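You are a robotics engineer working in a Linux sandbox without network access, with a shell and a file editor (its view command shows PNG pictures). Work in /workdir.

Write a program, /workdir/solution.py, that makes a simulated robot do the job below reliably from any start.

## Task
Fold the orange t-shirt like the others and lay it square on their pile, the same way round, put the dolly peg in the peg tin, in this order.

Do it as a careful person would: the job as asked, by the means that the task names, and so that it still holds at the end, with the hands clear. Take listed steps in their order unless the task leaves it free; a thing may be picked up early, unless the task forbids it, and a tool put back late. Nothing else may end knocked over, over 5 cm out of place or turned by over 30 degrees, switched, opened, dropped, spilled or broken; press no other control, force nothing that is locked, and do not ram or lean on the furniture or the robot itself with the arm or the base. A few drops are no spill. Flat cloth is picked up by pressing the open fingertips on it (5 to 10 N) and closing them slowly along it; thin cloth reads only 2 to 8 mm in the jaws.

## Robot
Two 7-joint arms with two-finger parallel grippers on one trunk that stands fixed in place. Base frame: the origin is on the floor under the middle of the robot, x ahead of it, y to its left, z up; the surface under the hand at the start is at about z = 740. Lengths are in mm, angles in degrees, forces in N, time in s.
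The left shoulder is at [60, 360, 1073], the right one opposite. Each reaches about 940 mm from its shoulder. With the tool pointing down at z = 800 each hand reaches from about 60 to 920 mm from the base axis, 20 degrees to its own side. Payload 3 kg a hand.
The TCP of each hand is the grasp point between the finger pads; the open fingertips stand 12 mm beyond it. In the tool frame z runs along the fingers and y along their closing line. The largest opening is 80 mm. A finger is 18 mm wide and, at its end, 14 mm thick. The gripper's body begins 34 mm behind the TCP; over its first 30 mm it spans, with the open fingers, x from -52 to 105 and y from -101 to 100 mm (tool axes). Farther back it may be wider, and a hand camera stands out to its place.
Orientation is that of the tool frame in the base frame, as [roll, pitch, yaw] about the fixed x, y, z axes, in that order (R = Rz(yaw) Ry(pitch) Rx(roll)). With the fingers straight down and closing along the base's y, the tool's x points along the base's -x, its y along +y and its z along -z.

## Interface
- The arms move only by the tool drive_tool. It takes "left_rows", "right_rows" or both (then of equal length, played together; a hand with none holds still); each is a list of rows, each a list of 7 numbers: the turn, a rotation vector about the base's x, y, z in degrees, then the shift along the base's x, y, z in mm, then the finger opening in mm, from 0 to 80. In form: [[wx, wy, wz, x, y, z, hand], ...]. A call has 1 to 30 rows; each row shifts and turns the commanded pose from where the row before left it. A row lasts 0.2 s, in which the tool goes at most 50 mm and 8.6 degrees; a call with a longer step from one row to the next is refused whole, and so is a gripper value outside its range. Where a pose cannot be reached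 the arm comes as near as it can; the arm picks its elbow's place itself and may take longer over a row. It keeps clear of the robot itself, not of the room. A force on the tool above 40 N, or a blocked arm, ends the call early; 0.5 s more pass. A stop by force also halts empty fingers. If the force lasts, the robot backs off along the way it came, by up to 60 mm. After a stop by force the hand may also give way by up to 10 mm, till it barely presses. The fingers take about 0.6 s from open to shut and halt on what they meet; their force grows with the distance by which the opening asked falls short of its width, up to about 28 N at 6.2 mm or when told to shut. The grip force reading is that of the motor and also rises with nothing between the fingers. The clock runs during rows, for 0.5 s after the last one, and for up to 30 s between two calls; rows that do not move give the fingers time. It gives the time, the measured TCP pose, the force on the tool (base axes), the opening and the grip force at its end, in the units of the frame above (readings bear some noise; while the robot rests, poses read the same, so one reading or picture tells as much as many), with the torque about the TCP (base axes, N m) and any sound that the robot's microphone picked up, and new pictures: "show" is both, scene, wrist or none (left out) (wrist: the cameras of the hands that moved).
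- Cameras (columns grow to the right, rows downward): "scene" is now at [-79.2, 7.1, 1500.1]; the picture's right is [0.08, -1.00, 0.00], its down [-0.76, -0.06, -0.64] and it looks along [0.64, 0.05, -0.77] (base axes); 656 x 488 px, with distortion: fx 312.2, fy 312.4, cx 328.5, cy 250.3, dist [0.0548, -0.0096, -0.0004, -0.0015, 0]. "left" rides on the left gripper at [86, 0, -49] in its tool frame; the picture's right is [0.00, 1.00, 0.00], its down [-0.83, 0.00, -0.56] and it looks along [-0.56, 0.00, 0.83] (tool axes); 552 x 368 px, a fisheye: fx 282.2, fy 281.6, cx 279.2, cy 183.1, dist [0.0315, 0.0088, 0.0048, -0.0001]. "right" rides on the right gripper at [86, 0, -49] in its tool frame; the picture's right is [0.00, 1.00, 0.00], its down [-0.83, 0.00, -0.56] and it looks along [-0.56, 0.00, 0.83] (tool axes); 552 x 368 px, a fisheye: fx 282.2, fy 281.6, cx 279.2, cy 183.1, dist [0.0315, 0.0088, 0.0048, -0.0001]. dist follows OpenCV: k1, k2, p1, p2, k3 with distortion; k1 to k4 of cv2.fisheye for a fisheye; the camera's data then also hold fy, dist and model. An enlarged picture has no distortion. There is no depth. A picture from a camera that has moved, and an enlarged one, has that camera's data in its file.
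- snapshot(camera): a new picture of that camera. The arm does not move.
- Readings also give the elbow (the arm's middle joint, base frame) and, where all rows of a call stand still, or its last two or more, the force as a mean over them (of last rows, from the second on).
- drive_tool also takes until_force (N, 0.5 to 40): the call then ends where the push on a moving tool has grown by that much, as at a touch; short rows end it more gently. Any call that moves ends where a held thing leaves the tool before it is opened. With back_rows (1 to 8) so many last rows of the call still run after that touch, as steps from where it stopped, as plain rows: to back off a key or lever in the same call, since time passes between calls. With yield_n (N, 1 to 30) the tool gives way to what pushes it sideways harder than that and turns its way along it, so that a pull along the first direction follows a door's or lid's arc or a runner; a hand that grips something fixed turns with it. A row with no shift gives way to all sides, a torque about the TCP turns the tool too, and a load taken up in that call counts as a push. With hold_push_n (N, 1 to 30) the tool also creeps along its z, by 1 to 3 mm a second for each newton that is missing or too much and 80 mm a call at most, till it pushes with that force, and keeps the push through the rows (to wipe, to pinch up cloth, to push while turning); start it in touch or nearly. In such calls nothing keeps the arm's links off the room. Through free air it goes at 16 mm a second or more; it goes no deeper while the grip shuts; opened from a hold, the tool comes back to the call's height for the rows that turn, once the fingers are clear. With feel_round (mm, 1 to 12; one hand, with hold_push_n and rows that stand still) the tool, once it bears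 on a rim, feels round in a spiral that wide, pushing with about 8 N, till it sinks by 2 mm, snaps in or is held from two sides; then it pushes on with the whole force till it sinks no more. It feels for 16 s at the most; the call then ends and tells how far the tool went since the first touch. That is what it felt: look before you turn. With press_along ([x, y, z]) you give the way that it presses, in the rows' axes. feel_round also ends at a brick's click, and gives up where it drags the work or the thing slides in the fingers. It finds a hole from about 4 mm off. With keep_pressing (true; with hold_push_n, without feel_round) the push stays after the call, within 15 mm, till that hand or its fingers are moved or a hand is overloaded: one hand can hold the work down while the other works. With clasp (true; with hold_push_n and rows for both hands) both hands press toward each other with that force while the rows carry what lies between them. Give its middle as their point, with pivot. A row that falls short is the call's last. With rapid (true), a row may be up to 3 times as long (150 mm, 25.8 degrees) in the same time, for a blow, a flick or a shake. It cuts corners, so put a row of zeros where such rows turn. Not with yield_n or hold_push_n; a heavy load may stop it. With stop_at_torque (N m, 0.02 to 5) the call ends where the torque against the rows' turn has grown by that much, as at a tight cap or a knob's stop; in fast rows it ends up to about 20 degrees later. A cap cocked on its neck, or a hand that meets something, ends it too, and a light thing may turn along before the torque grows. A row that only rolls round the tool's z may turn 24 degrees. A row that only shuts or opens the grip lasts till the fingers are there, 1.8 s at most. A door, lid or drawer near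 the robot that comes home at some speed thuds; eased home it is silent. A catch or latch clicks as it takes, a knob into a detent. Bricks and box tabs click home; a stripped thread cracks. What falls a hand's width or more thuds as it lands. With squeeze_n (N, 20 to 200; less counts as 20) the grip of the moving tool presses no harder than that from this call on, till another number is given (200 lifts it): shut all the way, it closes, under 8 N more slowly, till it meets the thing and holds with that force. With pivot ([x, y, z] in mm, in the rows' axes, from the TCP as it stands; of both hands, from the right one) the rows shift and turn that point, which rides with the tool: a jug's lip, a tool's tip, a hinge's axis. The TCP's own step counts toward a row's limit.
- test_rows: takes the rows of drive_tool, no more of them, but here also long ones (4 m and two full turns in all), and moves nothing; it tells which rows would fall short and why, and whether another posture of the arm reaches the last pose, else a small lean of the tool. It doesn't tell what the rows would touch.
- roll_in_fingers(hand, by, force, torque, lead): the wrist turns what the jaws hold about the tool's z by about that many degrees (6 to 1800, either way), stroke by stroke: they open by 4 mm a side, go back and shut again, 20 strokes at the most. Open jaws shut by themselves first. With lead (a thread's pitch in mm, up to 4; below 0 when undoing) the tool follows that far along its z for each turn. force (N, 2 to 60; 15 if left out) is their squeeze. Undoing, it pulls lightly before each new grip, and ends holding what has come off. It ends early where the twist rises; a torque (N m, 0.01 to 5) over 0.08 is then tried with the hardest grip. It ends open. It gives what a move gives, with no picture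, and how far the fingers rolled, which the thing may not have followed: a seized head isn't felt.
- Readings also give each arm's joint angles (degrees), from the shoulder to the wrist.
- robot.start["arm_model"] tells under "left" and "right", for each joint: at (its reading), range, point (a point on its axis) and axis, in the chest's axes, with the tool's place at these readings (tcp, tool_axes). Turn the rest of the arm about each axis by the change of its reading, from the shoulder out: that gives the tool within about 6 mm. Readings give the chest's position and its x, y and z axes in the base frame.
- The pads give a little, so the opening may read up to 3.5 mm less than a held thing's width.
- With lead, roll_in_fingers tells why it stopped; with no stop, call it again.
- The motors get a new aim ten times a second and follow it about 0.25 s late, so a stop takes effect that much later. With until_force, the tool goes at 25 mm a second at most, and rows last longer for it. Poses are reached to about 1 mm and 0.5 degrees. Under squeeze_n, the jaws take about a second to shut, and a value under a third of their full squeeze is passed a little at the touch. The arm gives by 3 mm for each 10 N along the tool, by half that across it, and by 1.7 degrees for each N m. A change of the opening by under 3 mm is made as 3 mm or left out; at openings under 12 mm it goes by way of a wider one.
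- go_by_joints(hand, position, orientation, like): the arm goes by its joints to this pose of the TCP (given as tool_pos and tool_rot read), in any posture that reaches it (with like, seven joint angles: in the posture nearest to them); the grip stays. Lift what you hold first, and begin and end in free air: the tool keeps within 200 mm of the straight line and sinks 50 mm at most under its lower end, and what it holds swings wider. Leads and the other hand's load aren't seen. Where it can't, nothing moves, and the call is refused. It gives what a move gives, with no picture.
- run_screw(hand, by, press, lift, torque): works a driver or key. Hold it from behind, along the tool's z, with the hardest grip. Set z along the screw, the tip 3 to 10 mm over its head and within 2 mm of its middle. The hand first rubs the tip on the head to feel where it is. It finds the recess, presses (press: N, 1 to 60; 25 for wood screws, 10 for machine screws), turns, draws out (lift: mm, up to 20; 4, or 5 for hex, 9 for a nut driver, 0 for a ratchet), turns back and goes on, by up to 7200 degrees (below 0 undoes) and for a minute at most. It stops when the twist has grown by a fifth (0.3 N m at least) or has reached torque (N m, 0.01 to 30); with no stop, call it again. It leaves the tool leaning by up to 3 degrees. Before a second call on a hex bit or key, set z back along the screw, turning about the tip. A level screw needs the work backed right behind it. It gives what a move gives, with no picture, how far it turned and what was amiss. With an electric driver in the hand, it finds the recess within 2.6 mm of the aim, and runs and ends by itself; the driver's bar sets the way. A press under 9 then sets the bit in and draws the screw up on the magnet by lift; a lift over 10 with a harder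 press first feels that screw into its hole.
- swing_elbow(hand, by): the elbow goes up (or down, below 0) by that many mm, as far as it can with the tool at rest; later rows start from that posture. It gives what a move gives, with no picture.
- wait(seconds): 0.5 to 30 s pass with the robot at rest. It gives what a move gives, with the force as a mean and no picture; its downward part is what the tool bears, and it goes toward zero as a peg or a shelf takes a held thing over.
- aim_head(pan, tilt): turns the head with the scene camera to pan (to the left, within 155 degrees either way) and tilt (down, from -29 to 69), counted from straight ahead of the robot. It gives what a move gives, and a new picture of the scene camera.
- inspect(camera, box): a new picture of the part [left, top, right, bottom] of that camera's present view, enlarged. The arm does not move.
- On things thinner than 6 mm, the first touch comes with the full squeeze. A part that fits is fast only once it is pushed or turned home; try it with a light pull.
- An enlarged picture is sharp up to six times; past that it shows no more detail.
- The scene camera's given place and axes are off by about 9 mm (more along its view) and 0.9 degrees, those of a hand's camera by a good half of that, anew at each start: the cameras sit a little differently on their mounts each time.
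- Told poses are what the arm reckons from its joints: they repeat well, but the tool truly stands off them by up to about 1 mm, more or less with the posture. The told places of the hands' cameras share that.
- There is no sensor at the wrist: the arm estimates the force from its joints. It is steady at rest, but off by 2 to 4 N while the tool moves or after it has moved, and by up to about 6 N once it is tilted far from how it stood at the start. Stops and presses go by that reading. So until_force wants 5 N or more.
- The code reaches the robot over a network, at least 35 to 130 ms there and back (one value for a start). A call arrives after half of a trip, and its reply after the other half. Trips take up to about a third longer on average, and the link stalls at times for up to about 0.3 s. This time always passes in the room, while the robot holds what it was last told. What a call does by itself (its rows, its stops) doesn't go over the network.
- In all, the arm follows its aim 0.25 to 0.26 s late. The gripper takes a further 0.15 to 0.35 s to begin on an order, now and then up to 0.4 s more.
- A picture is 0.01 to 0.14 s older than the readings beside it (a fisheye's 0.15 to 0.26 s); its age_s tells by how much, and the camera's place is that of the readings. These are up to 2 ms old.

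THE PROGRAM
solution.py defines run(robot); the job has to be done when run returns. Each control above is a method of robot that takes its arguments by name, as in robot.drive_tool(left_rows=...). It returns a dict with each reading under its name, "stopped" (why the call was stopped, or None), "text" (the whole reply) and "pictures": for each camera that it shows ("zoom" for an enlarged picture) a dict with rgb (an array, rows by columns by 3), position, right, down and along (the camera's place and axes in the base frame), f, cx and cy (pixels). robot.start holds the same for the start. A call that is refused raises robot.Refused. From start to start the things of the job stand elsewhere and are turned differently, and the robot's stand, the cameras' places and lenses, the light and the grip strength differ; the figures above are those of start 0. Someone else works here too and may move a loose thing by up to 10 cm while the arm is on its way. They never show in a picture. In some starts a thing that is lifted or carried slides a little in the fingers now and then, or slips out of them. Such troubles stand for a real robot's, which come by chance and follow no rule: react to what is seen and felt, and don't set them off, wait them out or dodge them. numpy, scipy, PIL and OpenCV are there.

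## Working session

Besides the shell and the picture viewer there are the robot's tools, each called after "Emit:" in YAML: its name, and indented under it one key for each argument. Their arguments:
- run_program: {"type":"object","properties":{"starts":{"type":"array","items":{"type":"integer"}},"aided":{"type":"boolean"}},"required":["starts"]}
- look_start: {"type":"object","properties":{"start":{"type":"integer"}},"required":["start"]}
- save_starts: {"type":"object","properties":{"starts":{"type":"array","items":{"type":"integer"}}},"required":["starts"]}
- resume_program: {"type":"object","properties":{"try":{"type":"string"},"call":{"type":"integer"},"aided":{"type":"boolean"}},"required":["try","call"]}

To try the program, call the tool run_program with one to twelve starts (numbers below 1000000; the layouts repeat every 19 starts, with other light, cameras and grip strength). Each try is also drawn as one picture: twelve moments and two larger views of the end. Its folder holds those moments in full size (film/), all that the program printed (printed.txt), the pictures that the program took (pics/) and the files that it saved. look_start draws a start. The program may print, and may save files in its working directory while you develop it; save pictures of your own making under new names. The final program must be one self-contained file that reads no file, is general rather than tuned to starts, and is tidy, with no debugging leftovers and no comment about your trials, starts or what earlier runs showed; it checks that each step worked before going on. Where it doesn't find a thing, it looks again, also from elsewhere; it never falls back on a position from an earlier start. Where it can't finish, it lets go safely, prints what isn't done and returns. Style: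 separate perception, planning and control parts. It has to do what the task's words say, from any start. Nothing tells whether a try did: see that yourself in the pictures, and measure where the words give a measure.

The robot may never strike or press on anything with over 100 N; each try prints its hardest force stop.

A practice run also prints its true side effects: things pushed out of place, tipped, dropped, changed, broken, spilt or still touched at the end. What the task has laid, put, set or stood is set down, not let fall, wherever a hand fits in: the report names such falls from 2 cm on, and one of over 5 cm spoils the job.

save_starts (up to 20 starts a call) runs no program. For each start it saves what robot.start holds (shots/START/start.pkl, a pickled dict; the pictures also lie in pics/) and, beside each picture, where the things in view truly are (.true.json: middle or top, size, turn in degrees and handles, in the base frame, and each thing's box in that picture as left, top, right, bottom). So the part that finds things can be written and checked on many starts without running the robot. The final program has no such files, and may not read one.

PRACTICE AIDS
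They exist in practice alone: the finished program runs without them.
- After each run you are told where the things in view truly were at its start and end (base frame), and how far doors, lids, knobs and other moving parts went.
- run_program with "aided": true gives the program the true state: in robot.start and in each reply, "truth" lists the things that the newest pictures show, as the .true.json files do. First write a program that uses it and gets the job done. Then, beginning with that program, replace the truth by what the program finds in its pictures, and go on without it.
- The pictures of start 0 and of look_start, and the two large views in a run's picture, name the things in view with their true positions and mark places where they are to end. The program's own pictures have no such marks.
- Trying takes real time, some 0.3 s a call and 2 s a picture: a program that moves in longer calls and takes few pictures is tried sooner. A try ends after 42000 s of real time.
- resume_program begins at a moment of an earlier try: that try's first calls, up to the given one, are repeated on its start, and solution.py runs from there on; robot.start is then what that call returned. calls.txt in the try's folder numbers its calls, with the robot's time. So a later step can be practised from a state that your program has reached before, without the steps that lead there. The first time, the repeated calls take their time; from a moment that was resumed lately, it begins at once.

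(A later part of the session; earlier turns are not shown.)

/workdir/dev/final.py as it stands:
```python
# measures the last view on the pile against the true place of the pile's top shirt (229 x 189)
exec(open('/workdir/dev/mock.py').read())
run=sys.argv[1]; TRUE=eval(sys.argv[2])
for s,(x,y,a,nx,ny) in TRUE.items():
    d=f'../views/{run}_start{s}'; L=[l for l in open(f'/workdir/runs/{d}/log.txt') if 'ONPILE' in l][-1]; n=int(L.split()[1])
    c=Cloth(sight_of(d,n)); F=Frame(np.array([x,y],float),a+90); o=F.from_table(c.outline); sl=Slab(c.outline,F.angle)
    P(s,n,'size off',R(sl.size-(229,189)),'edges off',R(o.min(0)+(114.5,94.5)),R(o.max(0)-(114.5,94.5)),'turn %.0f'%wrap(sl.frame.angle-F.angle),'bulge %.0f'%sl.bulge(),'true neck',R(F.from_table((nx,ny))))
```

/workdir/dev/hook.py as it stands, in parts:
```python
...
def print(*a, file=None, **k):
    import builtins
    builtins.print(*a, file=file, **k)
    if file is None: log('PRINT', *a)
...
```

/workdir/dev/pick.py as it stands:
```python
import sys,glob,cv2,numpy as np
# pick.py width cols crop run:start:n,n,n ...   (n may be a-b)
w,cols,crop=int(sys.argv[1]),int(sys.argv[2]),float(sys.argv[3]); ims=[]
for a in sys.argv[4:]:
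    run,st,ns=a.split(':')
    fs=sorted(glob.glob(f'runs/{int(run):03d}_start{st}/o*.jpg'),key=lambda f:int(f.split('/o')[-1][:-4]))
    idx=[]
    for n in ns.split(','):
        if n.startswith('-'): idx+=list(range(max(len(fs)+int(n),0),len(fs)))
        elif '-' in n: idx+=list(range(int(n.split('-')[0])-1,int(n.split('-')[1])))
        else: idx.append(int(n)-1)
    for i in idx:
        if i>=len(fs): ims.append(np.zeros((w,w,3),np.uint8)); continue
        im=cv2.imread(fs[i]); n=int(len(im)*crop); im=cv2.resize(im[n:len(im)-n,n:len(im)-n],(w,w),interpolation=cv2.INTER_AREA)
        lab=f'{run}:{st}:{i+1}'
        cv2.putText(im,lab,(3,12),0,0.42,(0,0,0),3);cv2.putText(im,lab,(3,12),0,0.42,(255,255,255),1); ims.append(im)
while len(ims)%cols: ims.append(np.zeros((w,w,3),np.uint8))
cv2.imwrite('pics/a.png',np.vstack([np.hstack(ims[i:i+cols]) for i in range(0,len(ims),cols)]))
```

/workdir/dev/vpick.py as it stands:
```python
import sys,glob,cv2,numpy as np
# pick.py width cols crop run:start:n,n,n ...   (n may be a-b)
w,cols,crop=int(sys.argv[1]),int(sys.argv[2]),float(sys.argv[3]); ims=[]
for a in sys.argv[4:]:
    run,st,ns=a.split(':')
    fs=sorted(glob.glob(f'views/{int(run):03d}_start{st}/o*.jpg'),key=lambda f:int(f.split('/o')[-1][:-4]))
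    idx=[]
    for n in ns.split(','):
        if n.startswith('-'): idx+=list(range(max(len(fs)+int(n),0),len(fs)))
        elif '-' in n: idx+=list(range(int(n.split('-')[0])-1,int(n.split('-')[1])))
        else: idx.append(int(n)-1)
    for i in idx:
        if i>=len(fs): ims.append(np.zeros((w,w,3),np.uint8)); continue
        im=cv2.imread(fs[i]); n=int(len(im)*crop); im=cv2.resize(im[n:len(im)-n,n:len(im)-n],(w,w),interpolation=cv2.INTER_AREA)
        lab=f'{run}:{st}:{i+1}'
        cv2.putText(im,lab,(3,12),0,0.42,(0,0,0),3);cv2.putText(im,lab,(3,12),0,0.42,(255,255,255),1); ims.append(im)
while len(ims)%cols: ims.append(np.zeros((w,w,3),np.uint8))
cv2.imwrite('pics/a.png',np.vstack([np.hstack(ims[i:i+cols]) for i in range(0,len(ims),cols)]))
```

View /workdir/pics/a.png

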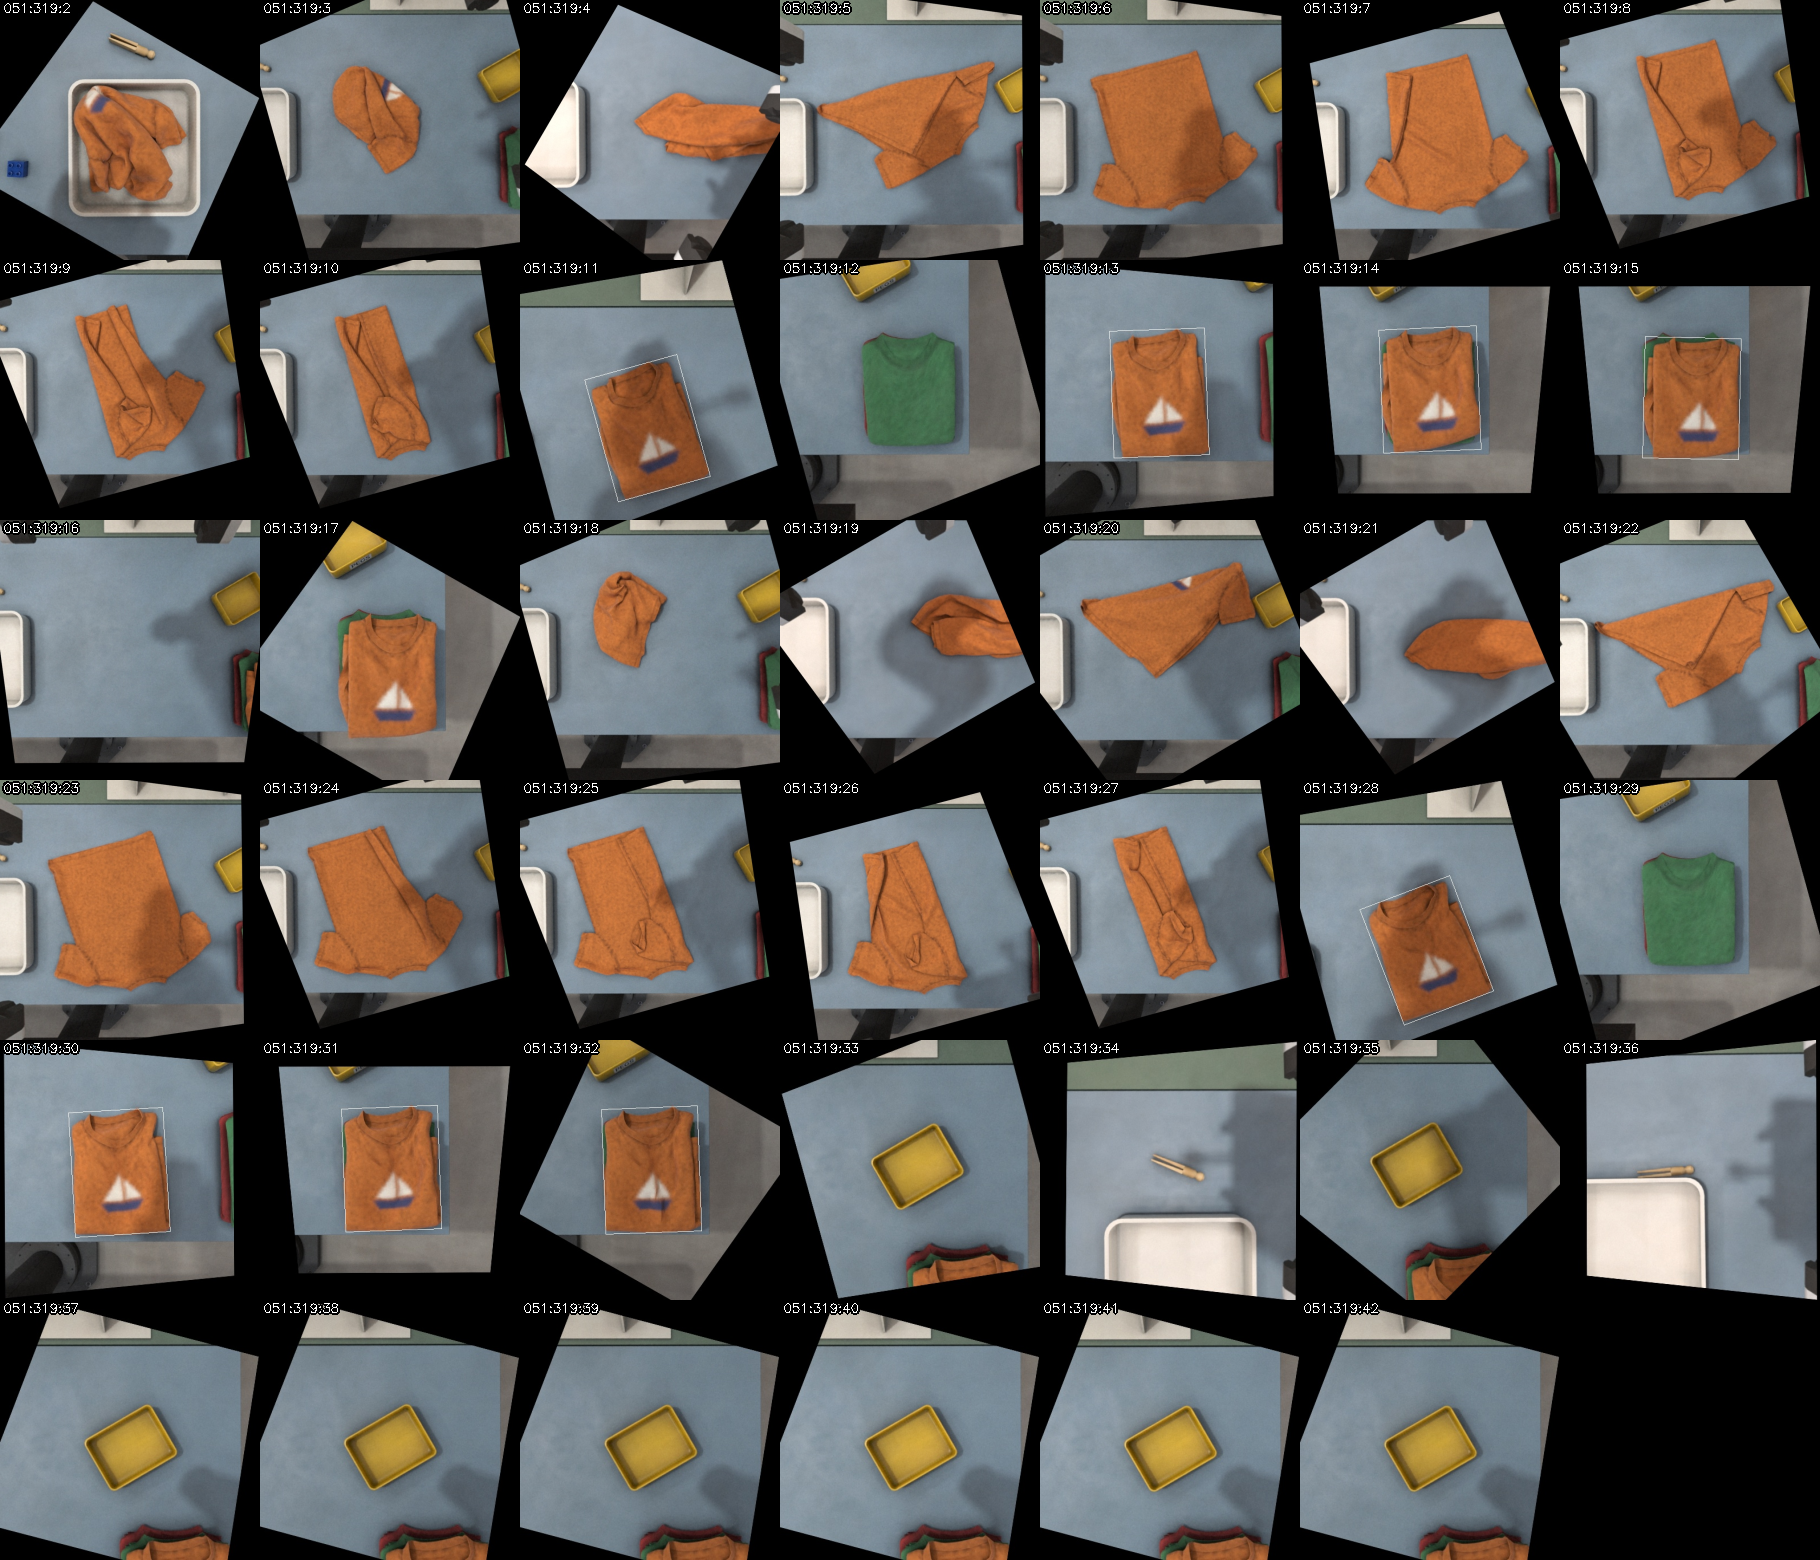

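```bash
cd /workdir && python dev/final.py 051 "{315:(448,-298,-85,551,-306),316:(405,-365,-89,504,-377),317:(400,-451,-89,490,-455),318:(443,-421,-87,547,-418),319:(439,-624,-89,541,-621),320:(388,-663,-90,483,-652),321:(397,-296,-80,493,-304),322:(503,-450,-90,597,-426),323:(442,-390,-88,534,-408),324:(399,-507,-93,494,-511)}"; grep ONPILE views/051*/log.txt | cut -c16-170; A=""; for s in 315 316 317 318 319 320 321 322 323 324; do n=$(grep ONPILE views/051_start$s/log.txt | tail -1 | cut -d' ' -f2); A="$A 051:$s:$n"; done; python dev/vpick.py 360 5 0.16 $A
```

```text
315 15 size off [4, -4] edges off [-5, 0] [0, -4] turn -0 bulge 6 true neck [102, -17]
316 50 size off [-7, 0] edges off [3, 4] [-4, 4] turn 0 bulge 4 true neck [99, -14]
317 40 size off [-2, -23] edges off [-10, 5] [-16, -15] turn 2 bulge 11 true neck [90, -6]
318 15 size off [-2, 11] edges off [-2, -7] [-5, 3] turn 2 bulge 9 true neck [104, -2]
319 32 size off [2, -12] edges off [-3, 2] [-1, -10] turn 1 bulge 3 true neck [102, 1]
320 17 size off [-6, -6] edges off [-1, 8] [-8, 1] turn -1 bulge 5 true neck [95, 11]
321 66 size off [-6, 6] edges off [-5, -1] [-12, 9] turn 5 bulge 13 true neck [93, -25]
322 26 size off [-5, -4] edges off [-5, 3] [-9, 0] turn 1 bulge 4 true neck [94, 24]
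323 15 size off [-8, 3] edges off [1, 2] [-6, 2] turn -3 bulge 6 true neck [91, -21]
324 16 size off [-6, -4] edges off [-7, 7] [-13, 3] turn 0 bulge 5 true neck [95, 1]
315/log.txt:LOOK 14 call 160 t 356.6 H 440 ONPILE [227, 183] full 0.882 bulge 4 neckline [69, -4] creased 0.000 off [6, 0] -0.8 edge 12
315/log.txt:LOOK 15 call 168 t 368.4 H 440 ONPILE [233, 185] full 0.878 bulge 6 neckline [60, -16] creased 0.000 off [1, -1] -1.0 edge 11
316/log.txt:LOOK 49 call 558 t 1308.8 H 440 ONPILE [224, 187] full 0.849 bulge 9 neckline [59, -12] creased 0.003 off [5, 5] -0.2 edge 10
316/log.txt:LOOK 50 call 566 t 1321.5 H 440 ONPILE [222, 189] full 0.879 bulge 4 neckline [58, -18] creased 0.000 off [2, 3] -1.0 edge 10
317/log.txt:LOOK 38 call 419 t 959.0 H 440 ONPILE [219, 170] full 0.877 bulge 10 neckline [56, 0] creased 0.057 off [-1, -8] 5.1 edge 23
317/log.txt:LOOK 39 call 427 t 972.1 H 440 ONPILE [229, 164] full 0.894 bulge 8 neckline [57, -8] creased 0.018 off [-10, -6] 2.1 edge 18
317/log.txt:LOOK 40 call 435 t 984.1 H 440 ONPILE [227, 166] full 0.884 bulge 11 neckline [59, -6] creased 0.000 off [-10, -4] 1.0 edge 16
318/log.txt:LOOK 14 call 157 t 331.1 H 440 ONPILE [220, 199] full 0.883 bulge 7 neckline [51, 2] creased 0.004 off [0, 0] 2.1 edge 14
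318/log.txt:LOOK 15 call 165 t 344.8 H 440 ONPILE [227, 200] full 0.865 bulge 9 neckline [56, -8] creased 0.004 off [-3, -1] 1.3 edge 14
319/log.txt:LOOK 14 call 152 t 332.2 H 440 ONPILE [228, 181] full 0.830 bulge 10 neckline [59, -6] creased 0.000 off [0, -1] 0.2 edge 6
319/log.txt:LOOK 15 call 160 t 346.3 H 440 ONPILE [224, 178] full 0.871 bulge 6 neckline [57, -10] creased 0.000 off [-16, -3] -3.5 edge 25
319/log.txt:LOOK 31 call 336 t 751.9 H 440 ONPILE [228, 177] full 0.884 bulge 4 neckline [59, 2] creased 0.003 off [2, -3] -0.1 edge 7
319/log.txt:LOOK 32 call 344 t 764.3 H 440 ONPILE [231, 177] full 0.893 bulge 3 neckline [60, 0] creased 0.005 off [-1, -4] -0.2 edge 8
320/log.txt:LOOK 16 call 184 t 399.6 H 440 ONPILE [221, 183] full 0.862 bulge 7 neckline [64, 2] creased 0.004 off [2, 2] -1.4 edge 7
320/log.txt:LOOK 17 call 192 t 411.5 H 440 ONPILE [223, 183] full 0.865 bulge 5 neckline [63, 2] creased 0.006 off [-2, 3] -2.3 edge 9
321/log.txt:LOOK 14 call 159 t 351.5 H 440 ONPILE [225, 206] full 0.837 bulge 9 neckline [54, -10] creased 0.003 off [6, 16] -2.7 edge 36
321/log.txt:LOOK 15 call 167 t 362.9 H 440 ONPILE [229, 207] full 0.840 bulge 11 neckline [58, -8] creased 0.000 off [1, 14] -5.1 edge 39
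321/log.txt:LOOK 41 call 462 t 1048.6 H 440 ONPILE [222, 194] full 0.808 bulge 14 neckline [56, -2] creased 0.000 off [-1, 1] 6.6 edge 21
321/log.txt:LOOK 42 call 470 t 1061.2 H 440 ONPILE [223, 190] full 0.836 bulge 11 neckline [55, -2] creased 0.000 off [-15, -1] -2.5 edge 23
321/log.txt:LOOK 43 call 478 t 1072.9 H 440 ONPILE [218, 191] full 0.826 bulge 14 neckline [54, 0] creased 0.000 off [-13, -1] -1.0 edge 16
321/log.txt:LOOK 64 call 726 t 1655.8 H 440 ONPILE [223, 198] full 0.847 bulge 11 neckline [60, -18] creased 0.000 off [-2, -11] 11.1 edge 41
321/log.txt:LOOK 65 call 734 t 1668.6 H 440 ONPILE [223, 195] full 0.862 bulge 12 neckline [61, -24] creased 0.001 off [-10, -11] 9.6 edge 37
321/log.txt:LOOK 66 call 742 t 1681.0 H 440 ONPILE [223, 195] full 0.854 bulge 13 neckline [59, -24] creased 0.000 off [-8, -10] 9.9 edge 36
322/log.txt:LOOK 25 call 285 t 631.5 H 440 ONPILE [222, 190] full 0.865 bulge 8 neckline [54, 14] creased 0.001 off [0, 5] 2.8 edge 16
322/log.txt:LOOK 26 call 293 t 644.0 H 440 ONPILE [224, 185] full 0.888 bulge 4 neckline [55, 16] creased 0.003 off [-3, 4] 0.0 edge 8
323/log.txt:LOOK 14 call 159 t 346.7 H 440 ONPILE [225, 194] full 0.831 bulge 14 neckline [77, -16] creased 0.009 off [5, -2] -2.9 edge 15
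323/log.txt:LOOK 15 call 167 t 359.2 H 440 ONPILE [221, 192] full 0.876 bulge 6 neckline [56, -18] creased 0.017 off [-1, -1] -3.9 edge 15
324/log.txt:LOOK 14 call 157 t 344.4 H 440 ONPILE [226, 191] full 0.851 bulge 8 neckline [70, 8] creased 0.029 off [-2, 0] 5.0 edge 15
324/log.txt:LOOK 15 call 165 t 357.8 H 440 ONPILE [226, 187] full 0.877 bulge 7 neckline [56, -6] creased 0.051 off [-12, -1] -0.8 edge 17
324/log.txt:LOOK 16 call 173 t 369.3 H 440 ONPILE [223, 185] full 0.895 bulge 5 neckline [57, -8] creased 0.061 off [-9, 3] -1.0 edge 14
```

View /workdir/pics/a.png

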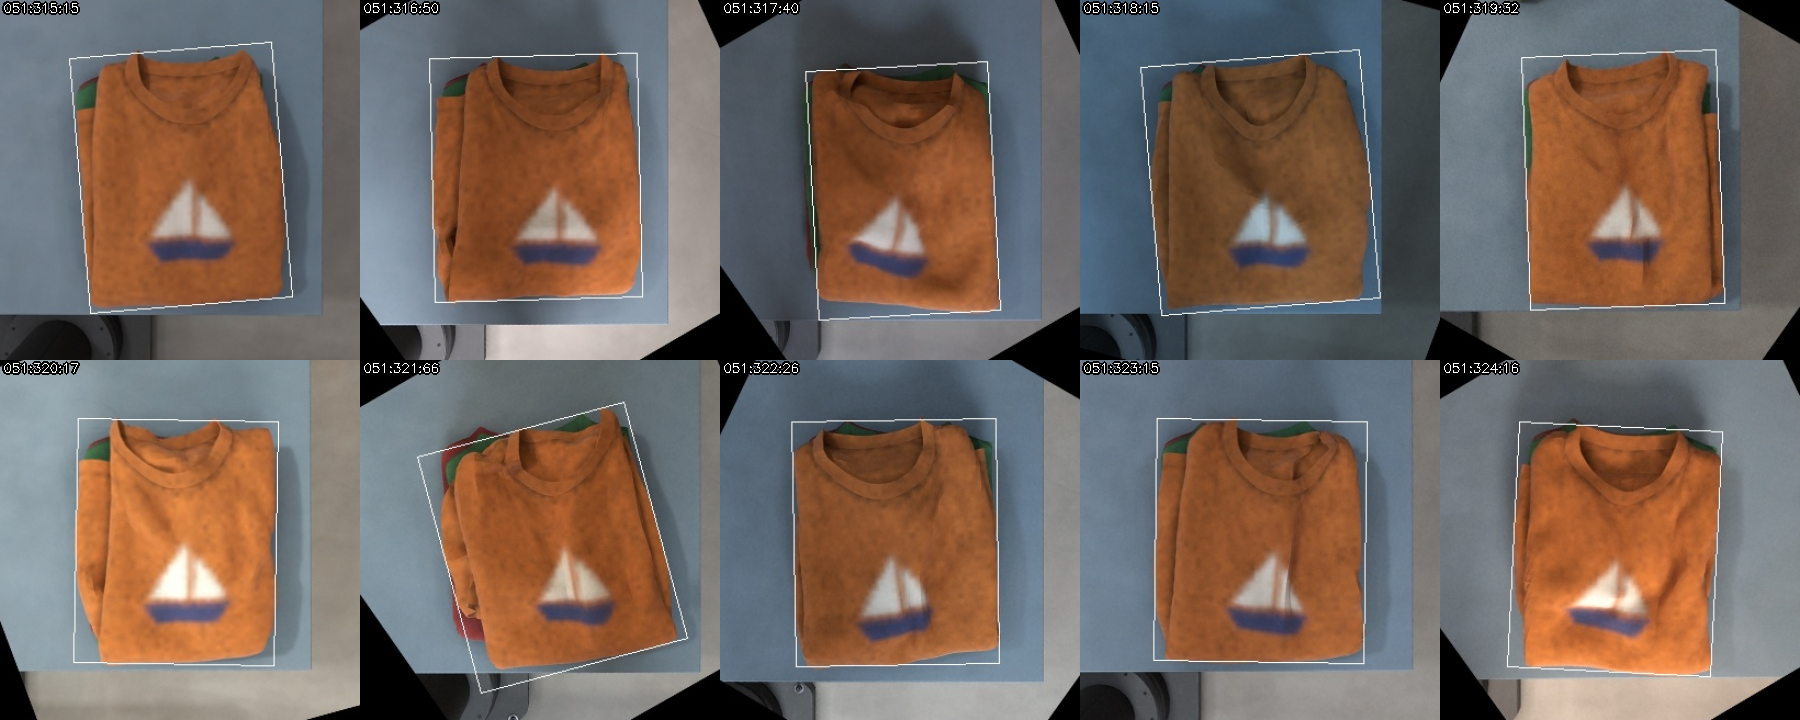

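```bash
cd /workdir && python - <<'E' > /tmp/args
import re
out=[]
for s in (315,316,318,320,321,323,319,322):
    L=[l.split() for l in open(f'views/051_start{s}/log.txt') if 'FOLD' in l or 'ONPILE' in l]
    i=max(k for k,l in enumerate(L) if l[8]=='FOLD')
    j=i
    while j>0 and L[j-1][8]=='FOLD' and int(L[j][1])-int(L[j-1][1])<=2: j-=1
    out.append(f'051:{s}:{int(L[j][1])-1},{L[j][1]},{L[i][1]},{L[i+1][1]}')
print(' '.join(out))
E
python dev/vpick.py 250 8 0.16 $(cat /tmp/args)
```

```text
(no output)
```

View /workdir/pics/a.png

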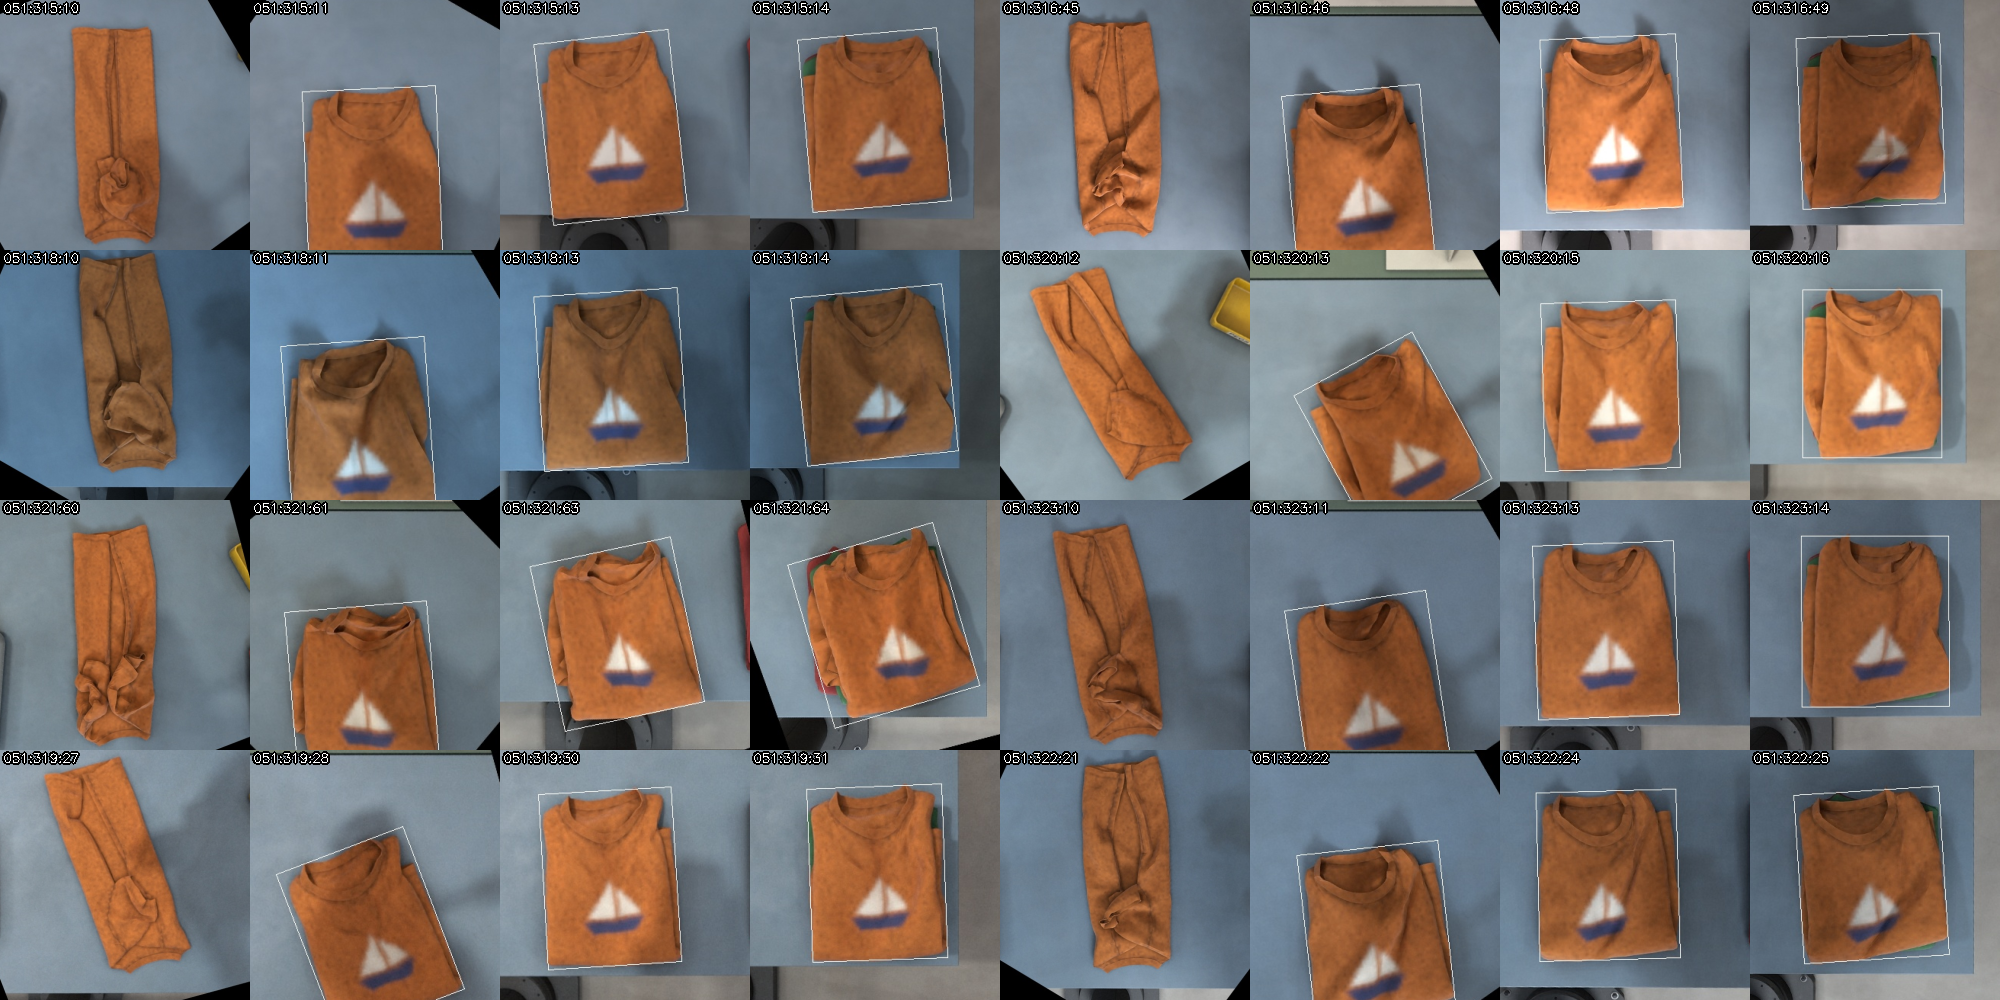

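```bash
cd /workdir && A=""; for s in 303 304 305 306 307 308 309 310 311 312 313 314; do l=$(grep ONPILE views/046_start$s/log.txt | tail -1); echo $s $l | cut -c1-140; n=$(echo $l| cut -d' ' -f2); A="$A 046:$s:$n"; done; python dev/vpick.py 300 6 0.16 $A; cp pics/a.png /tmp/a46.png; python dev/pick.py 300 6 0.16 47:303:-1 47:304:-1 47:306:-1 47:308:-1 47:309:-1 47:310:-1 47:311:-1 47:312:-1 47:313:-1 47:314:-1 50:305:-1; python -c "
import cv2,numpy as np
cv2.imwrite('pics/a.png',np.vstack([cv2.imread('/tmp/a46.png'),cv2.imread('pics/a.png')]))"; grep -h "FOLD" views/051*/log.txt | cut -c1-110 | awk '{print $2,$10,$11,$13,$15,$18,$20}' | tr '\n' ';'
```

```text
303 LOOK 48 call 524 t 1169.8 H 440 ONPILE [228, 192] full 0.888 bulge 6 neckline [61, 0] creased 0.014 off [-1, -1] 2.0 edge 12
304 LOOK 15 call 173 t 379.8 H 440 ONPILE [220, 179] full 0.878 bulge 8 neckline [49, -14] creased 0.004 off [1, 0] -1.3 edge 5
305 LOOK 15 call 163 t 351.4 H 440 ONPILE [225, 193] full 0.903 bulge 4 neckline [58, 8] creased 0.005 off [-4, -7] -0.3 edge 14
306 LOOK 15 call 173 t 399.8 H 440 ONPILE [218, 186] full 0.904 bulge 6 neckline [46, -4] creased 0.000 off [-4, 1] -1.5 edge 7
307 LOOK 26 call 284 t 638.7 H 440 ONPILE [226, 189] full 0.854 bulge 7 neckline [58, -2] creased 0.000 off [-2, -4] -6.1 edge 20
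308 LOOK 88 call 984 t 2301.7 H 440 ONPILE [217, 194] full 0.887 bulge 4 neckline [55, 10] creased 0.009 off [3, -14] 4.0 edge 28
309 LOOK 48 call 531 t 1193.6 H 440 ONPILE [221, 198] full 0.882 bulge 7 neckline [51, 4] creased 0.000 off [-4, 5] 2.4 edge 19
310 LOOK 65 call 772 t 1820.6 H 440 ONPILE [217, 201] full 0.865 bulge 8 neckline [52, 10] creased 0.000 off [5, 1] -3.4 edge 19
311 LOOK 16 call 176 t 369.6 H 440 ONPILE [227, 180] full 0.881 bulge 6 neckline [57, -6] creased 0.026 off [-4, -5] 0.2 edge 9
312 LOOK 158 call 1898 t 4643.6 H 440 ONPILE [217, 196] full 0.893 bulge 6 neckline [52, 0] creased 0.003 off [-5, 6] 2.6 edge 20
313 LOOK 16 call 172 t 367.7 H 440 ONPILE [215, 182] full 0.882 bulge 5 neckline [57, -4] creased 0.000 off [-8, 13] 0.7 edge 17
314 LOOK 79 call 888 t 2010.0 H 440 ONPILE [209, 192] full 0.887 bulge 5 neckline [51, 4] creased 0.013 off [-3, -4] 2.0 edge 14
11 [237, 175] 0.895 3 0] 0.000;13 [239, 177] 0.878 5 -4] 0.000;13 [224, 175] 0.905 7 18] 0.184;35 [221, 171] 0.889 4 4] 0.137;46 [228, 181] 0.875 7 0] 0.042;48 [227, 178] 0.882 5 0] 0.029;11 [240, 179] 0.826 13 4] 0.004;13 [239, 180] 0.821 10 0] 0.064;24 [222, 173] 0.904 7 2] 0.142;35 [232, 166] 0.876 10 -4] 0.051;37 [230, 165] 0.885 5 -4] 0.003;11 [228, 188] 0.873 8 8] 0.027;13 [230, 189] 0.878 5 -4] 0.012;11 [234, 176] 0.873 6 6] 0.003;13 [234, 175] 0.869 6 4] 0.002;28 [228, 177] 0.897 6 4] 0.000;30 [230, 175] 0.890 4 4] 0.000;13 [219, 177] 0.886 6 -4] 0.000;15 [220, 178] 0.877 5 2] 0.000;11 [232, 184] 0.891 5 -4] 0.031;13 [230, 186] 0.876 7 2] 0.007;38 [235, 186] 0.843 6 4] 0.020;40 [235, 185] 0.843 5 6] 0.003;61 [218, 187] 0.864 12 -18] 0.000;63 [220, 187] 0.857 12 -18] 0.009;11 [233, 173] 0.866 7 -6] 0.104;22 [223, 185] 0.876 7 14] 0.086;24 [222, 185] 0.883 5 10] 0.066;11 [231, 187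] 0.857 10 2] 0.000;13 [228, 185] 0.867 7 0] 0.000;11 [235, 173] 0.906 4 0] 0.007;13 [232, 171] 0.911 3 0] 0.007;
```

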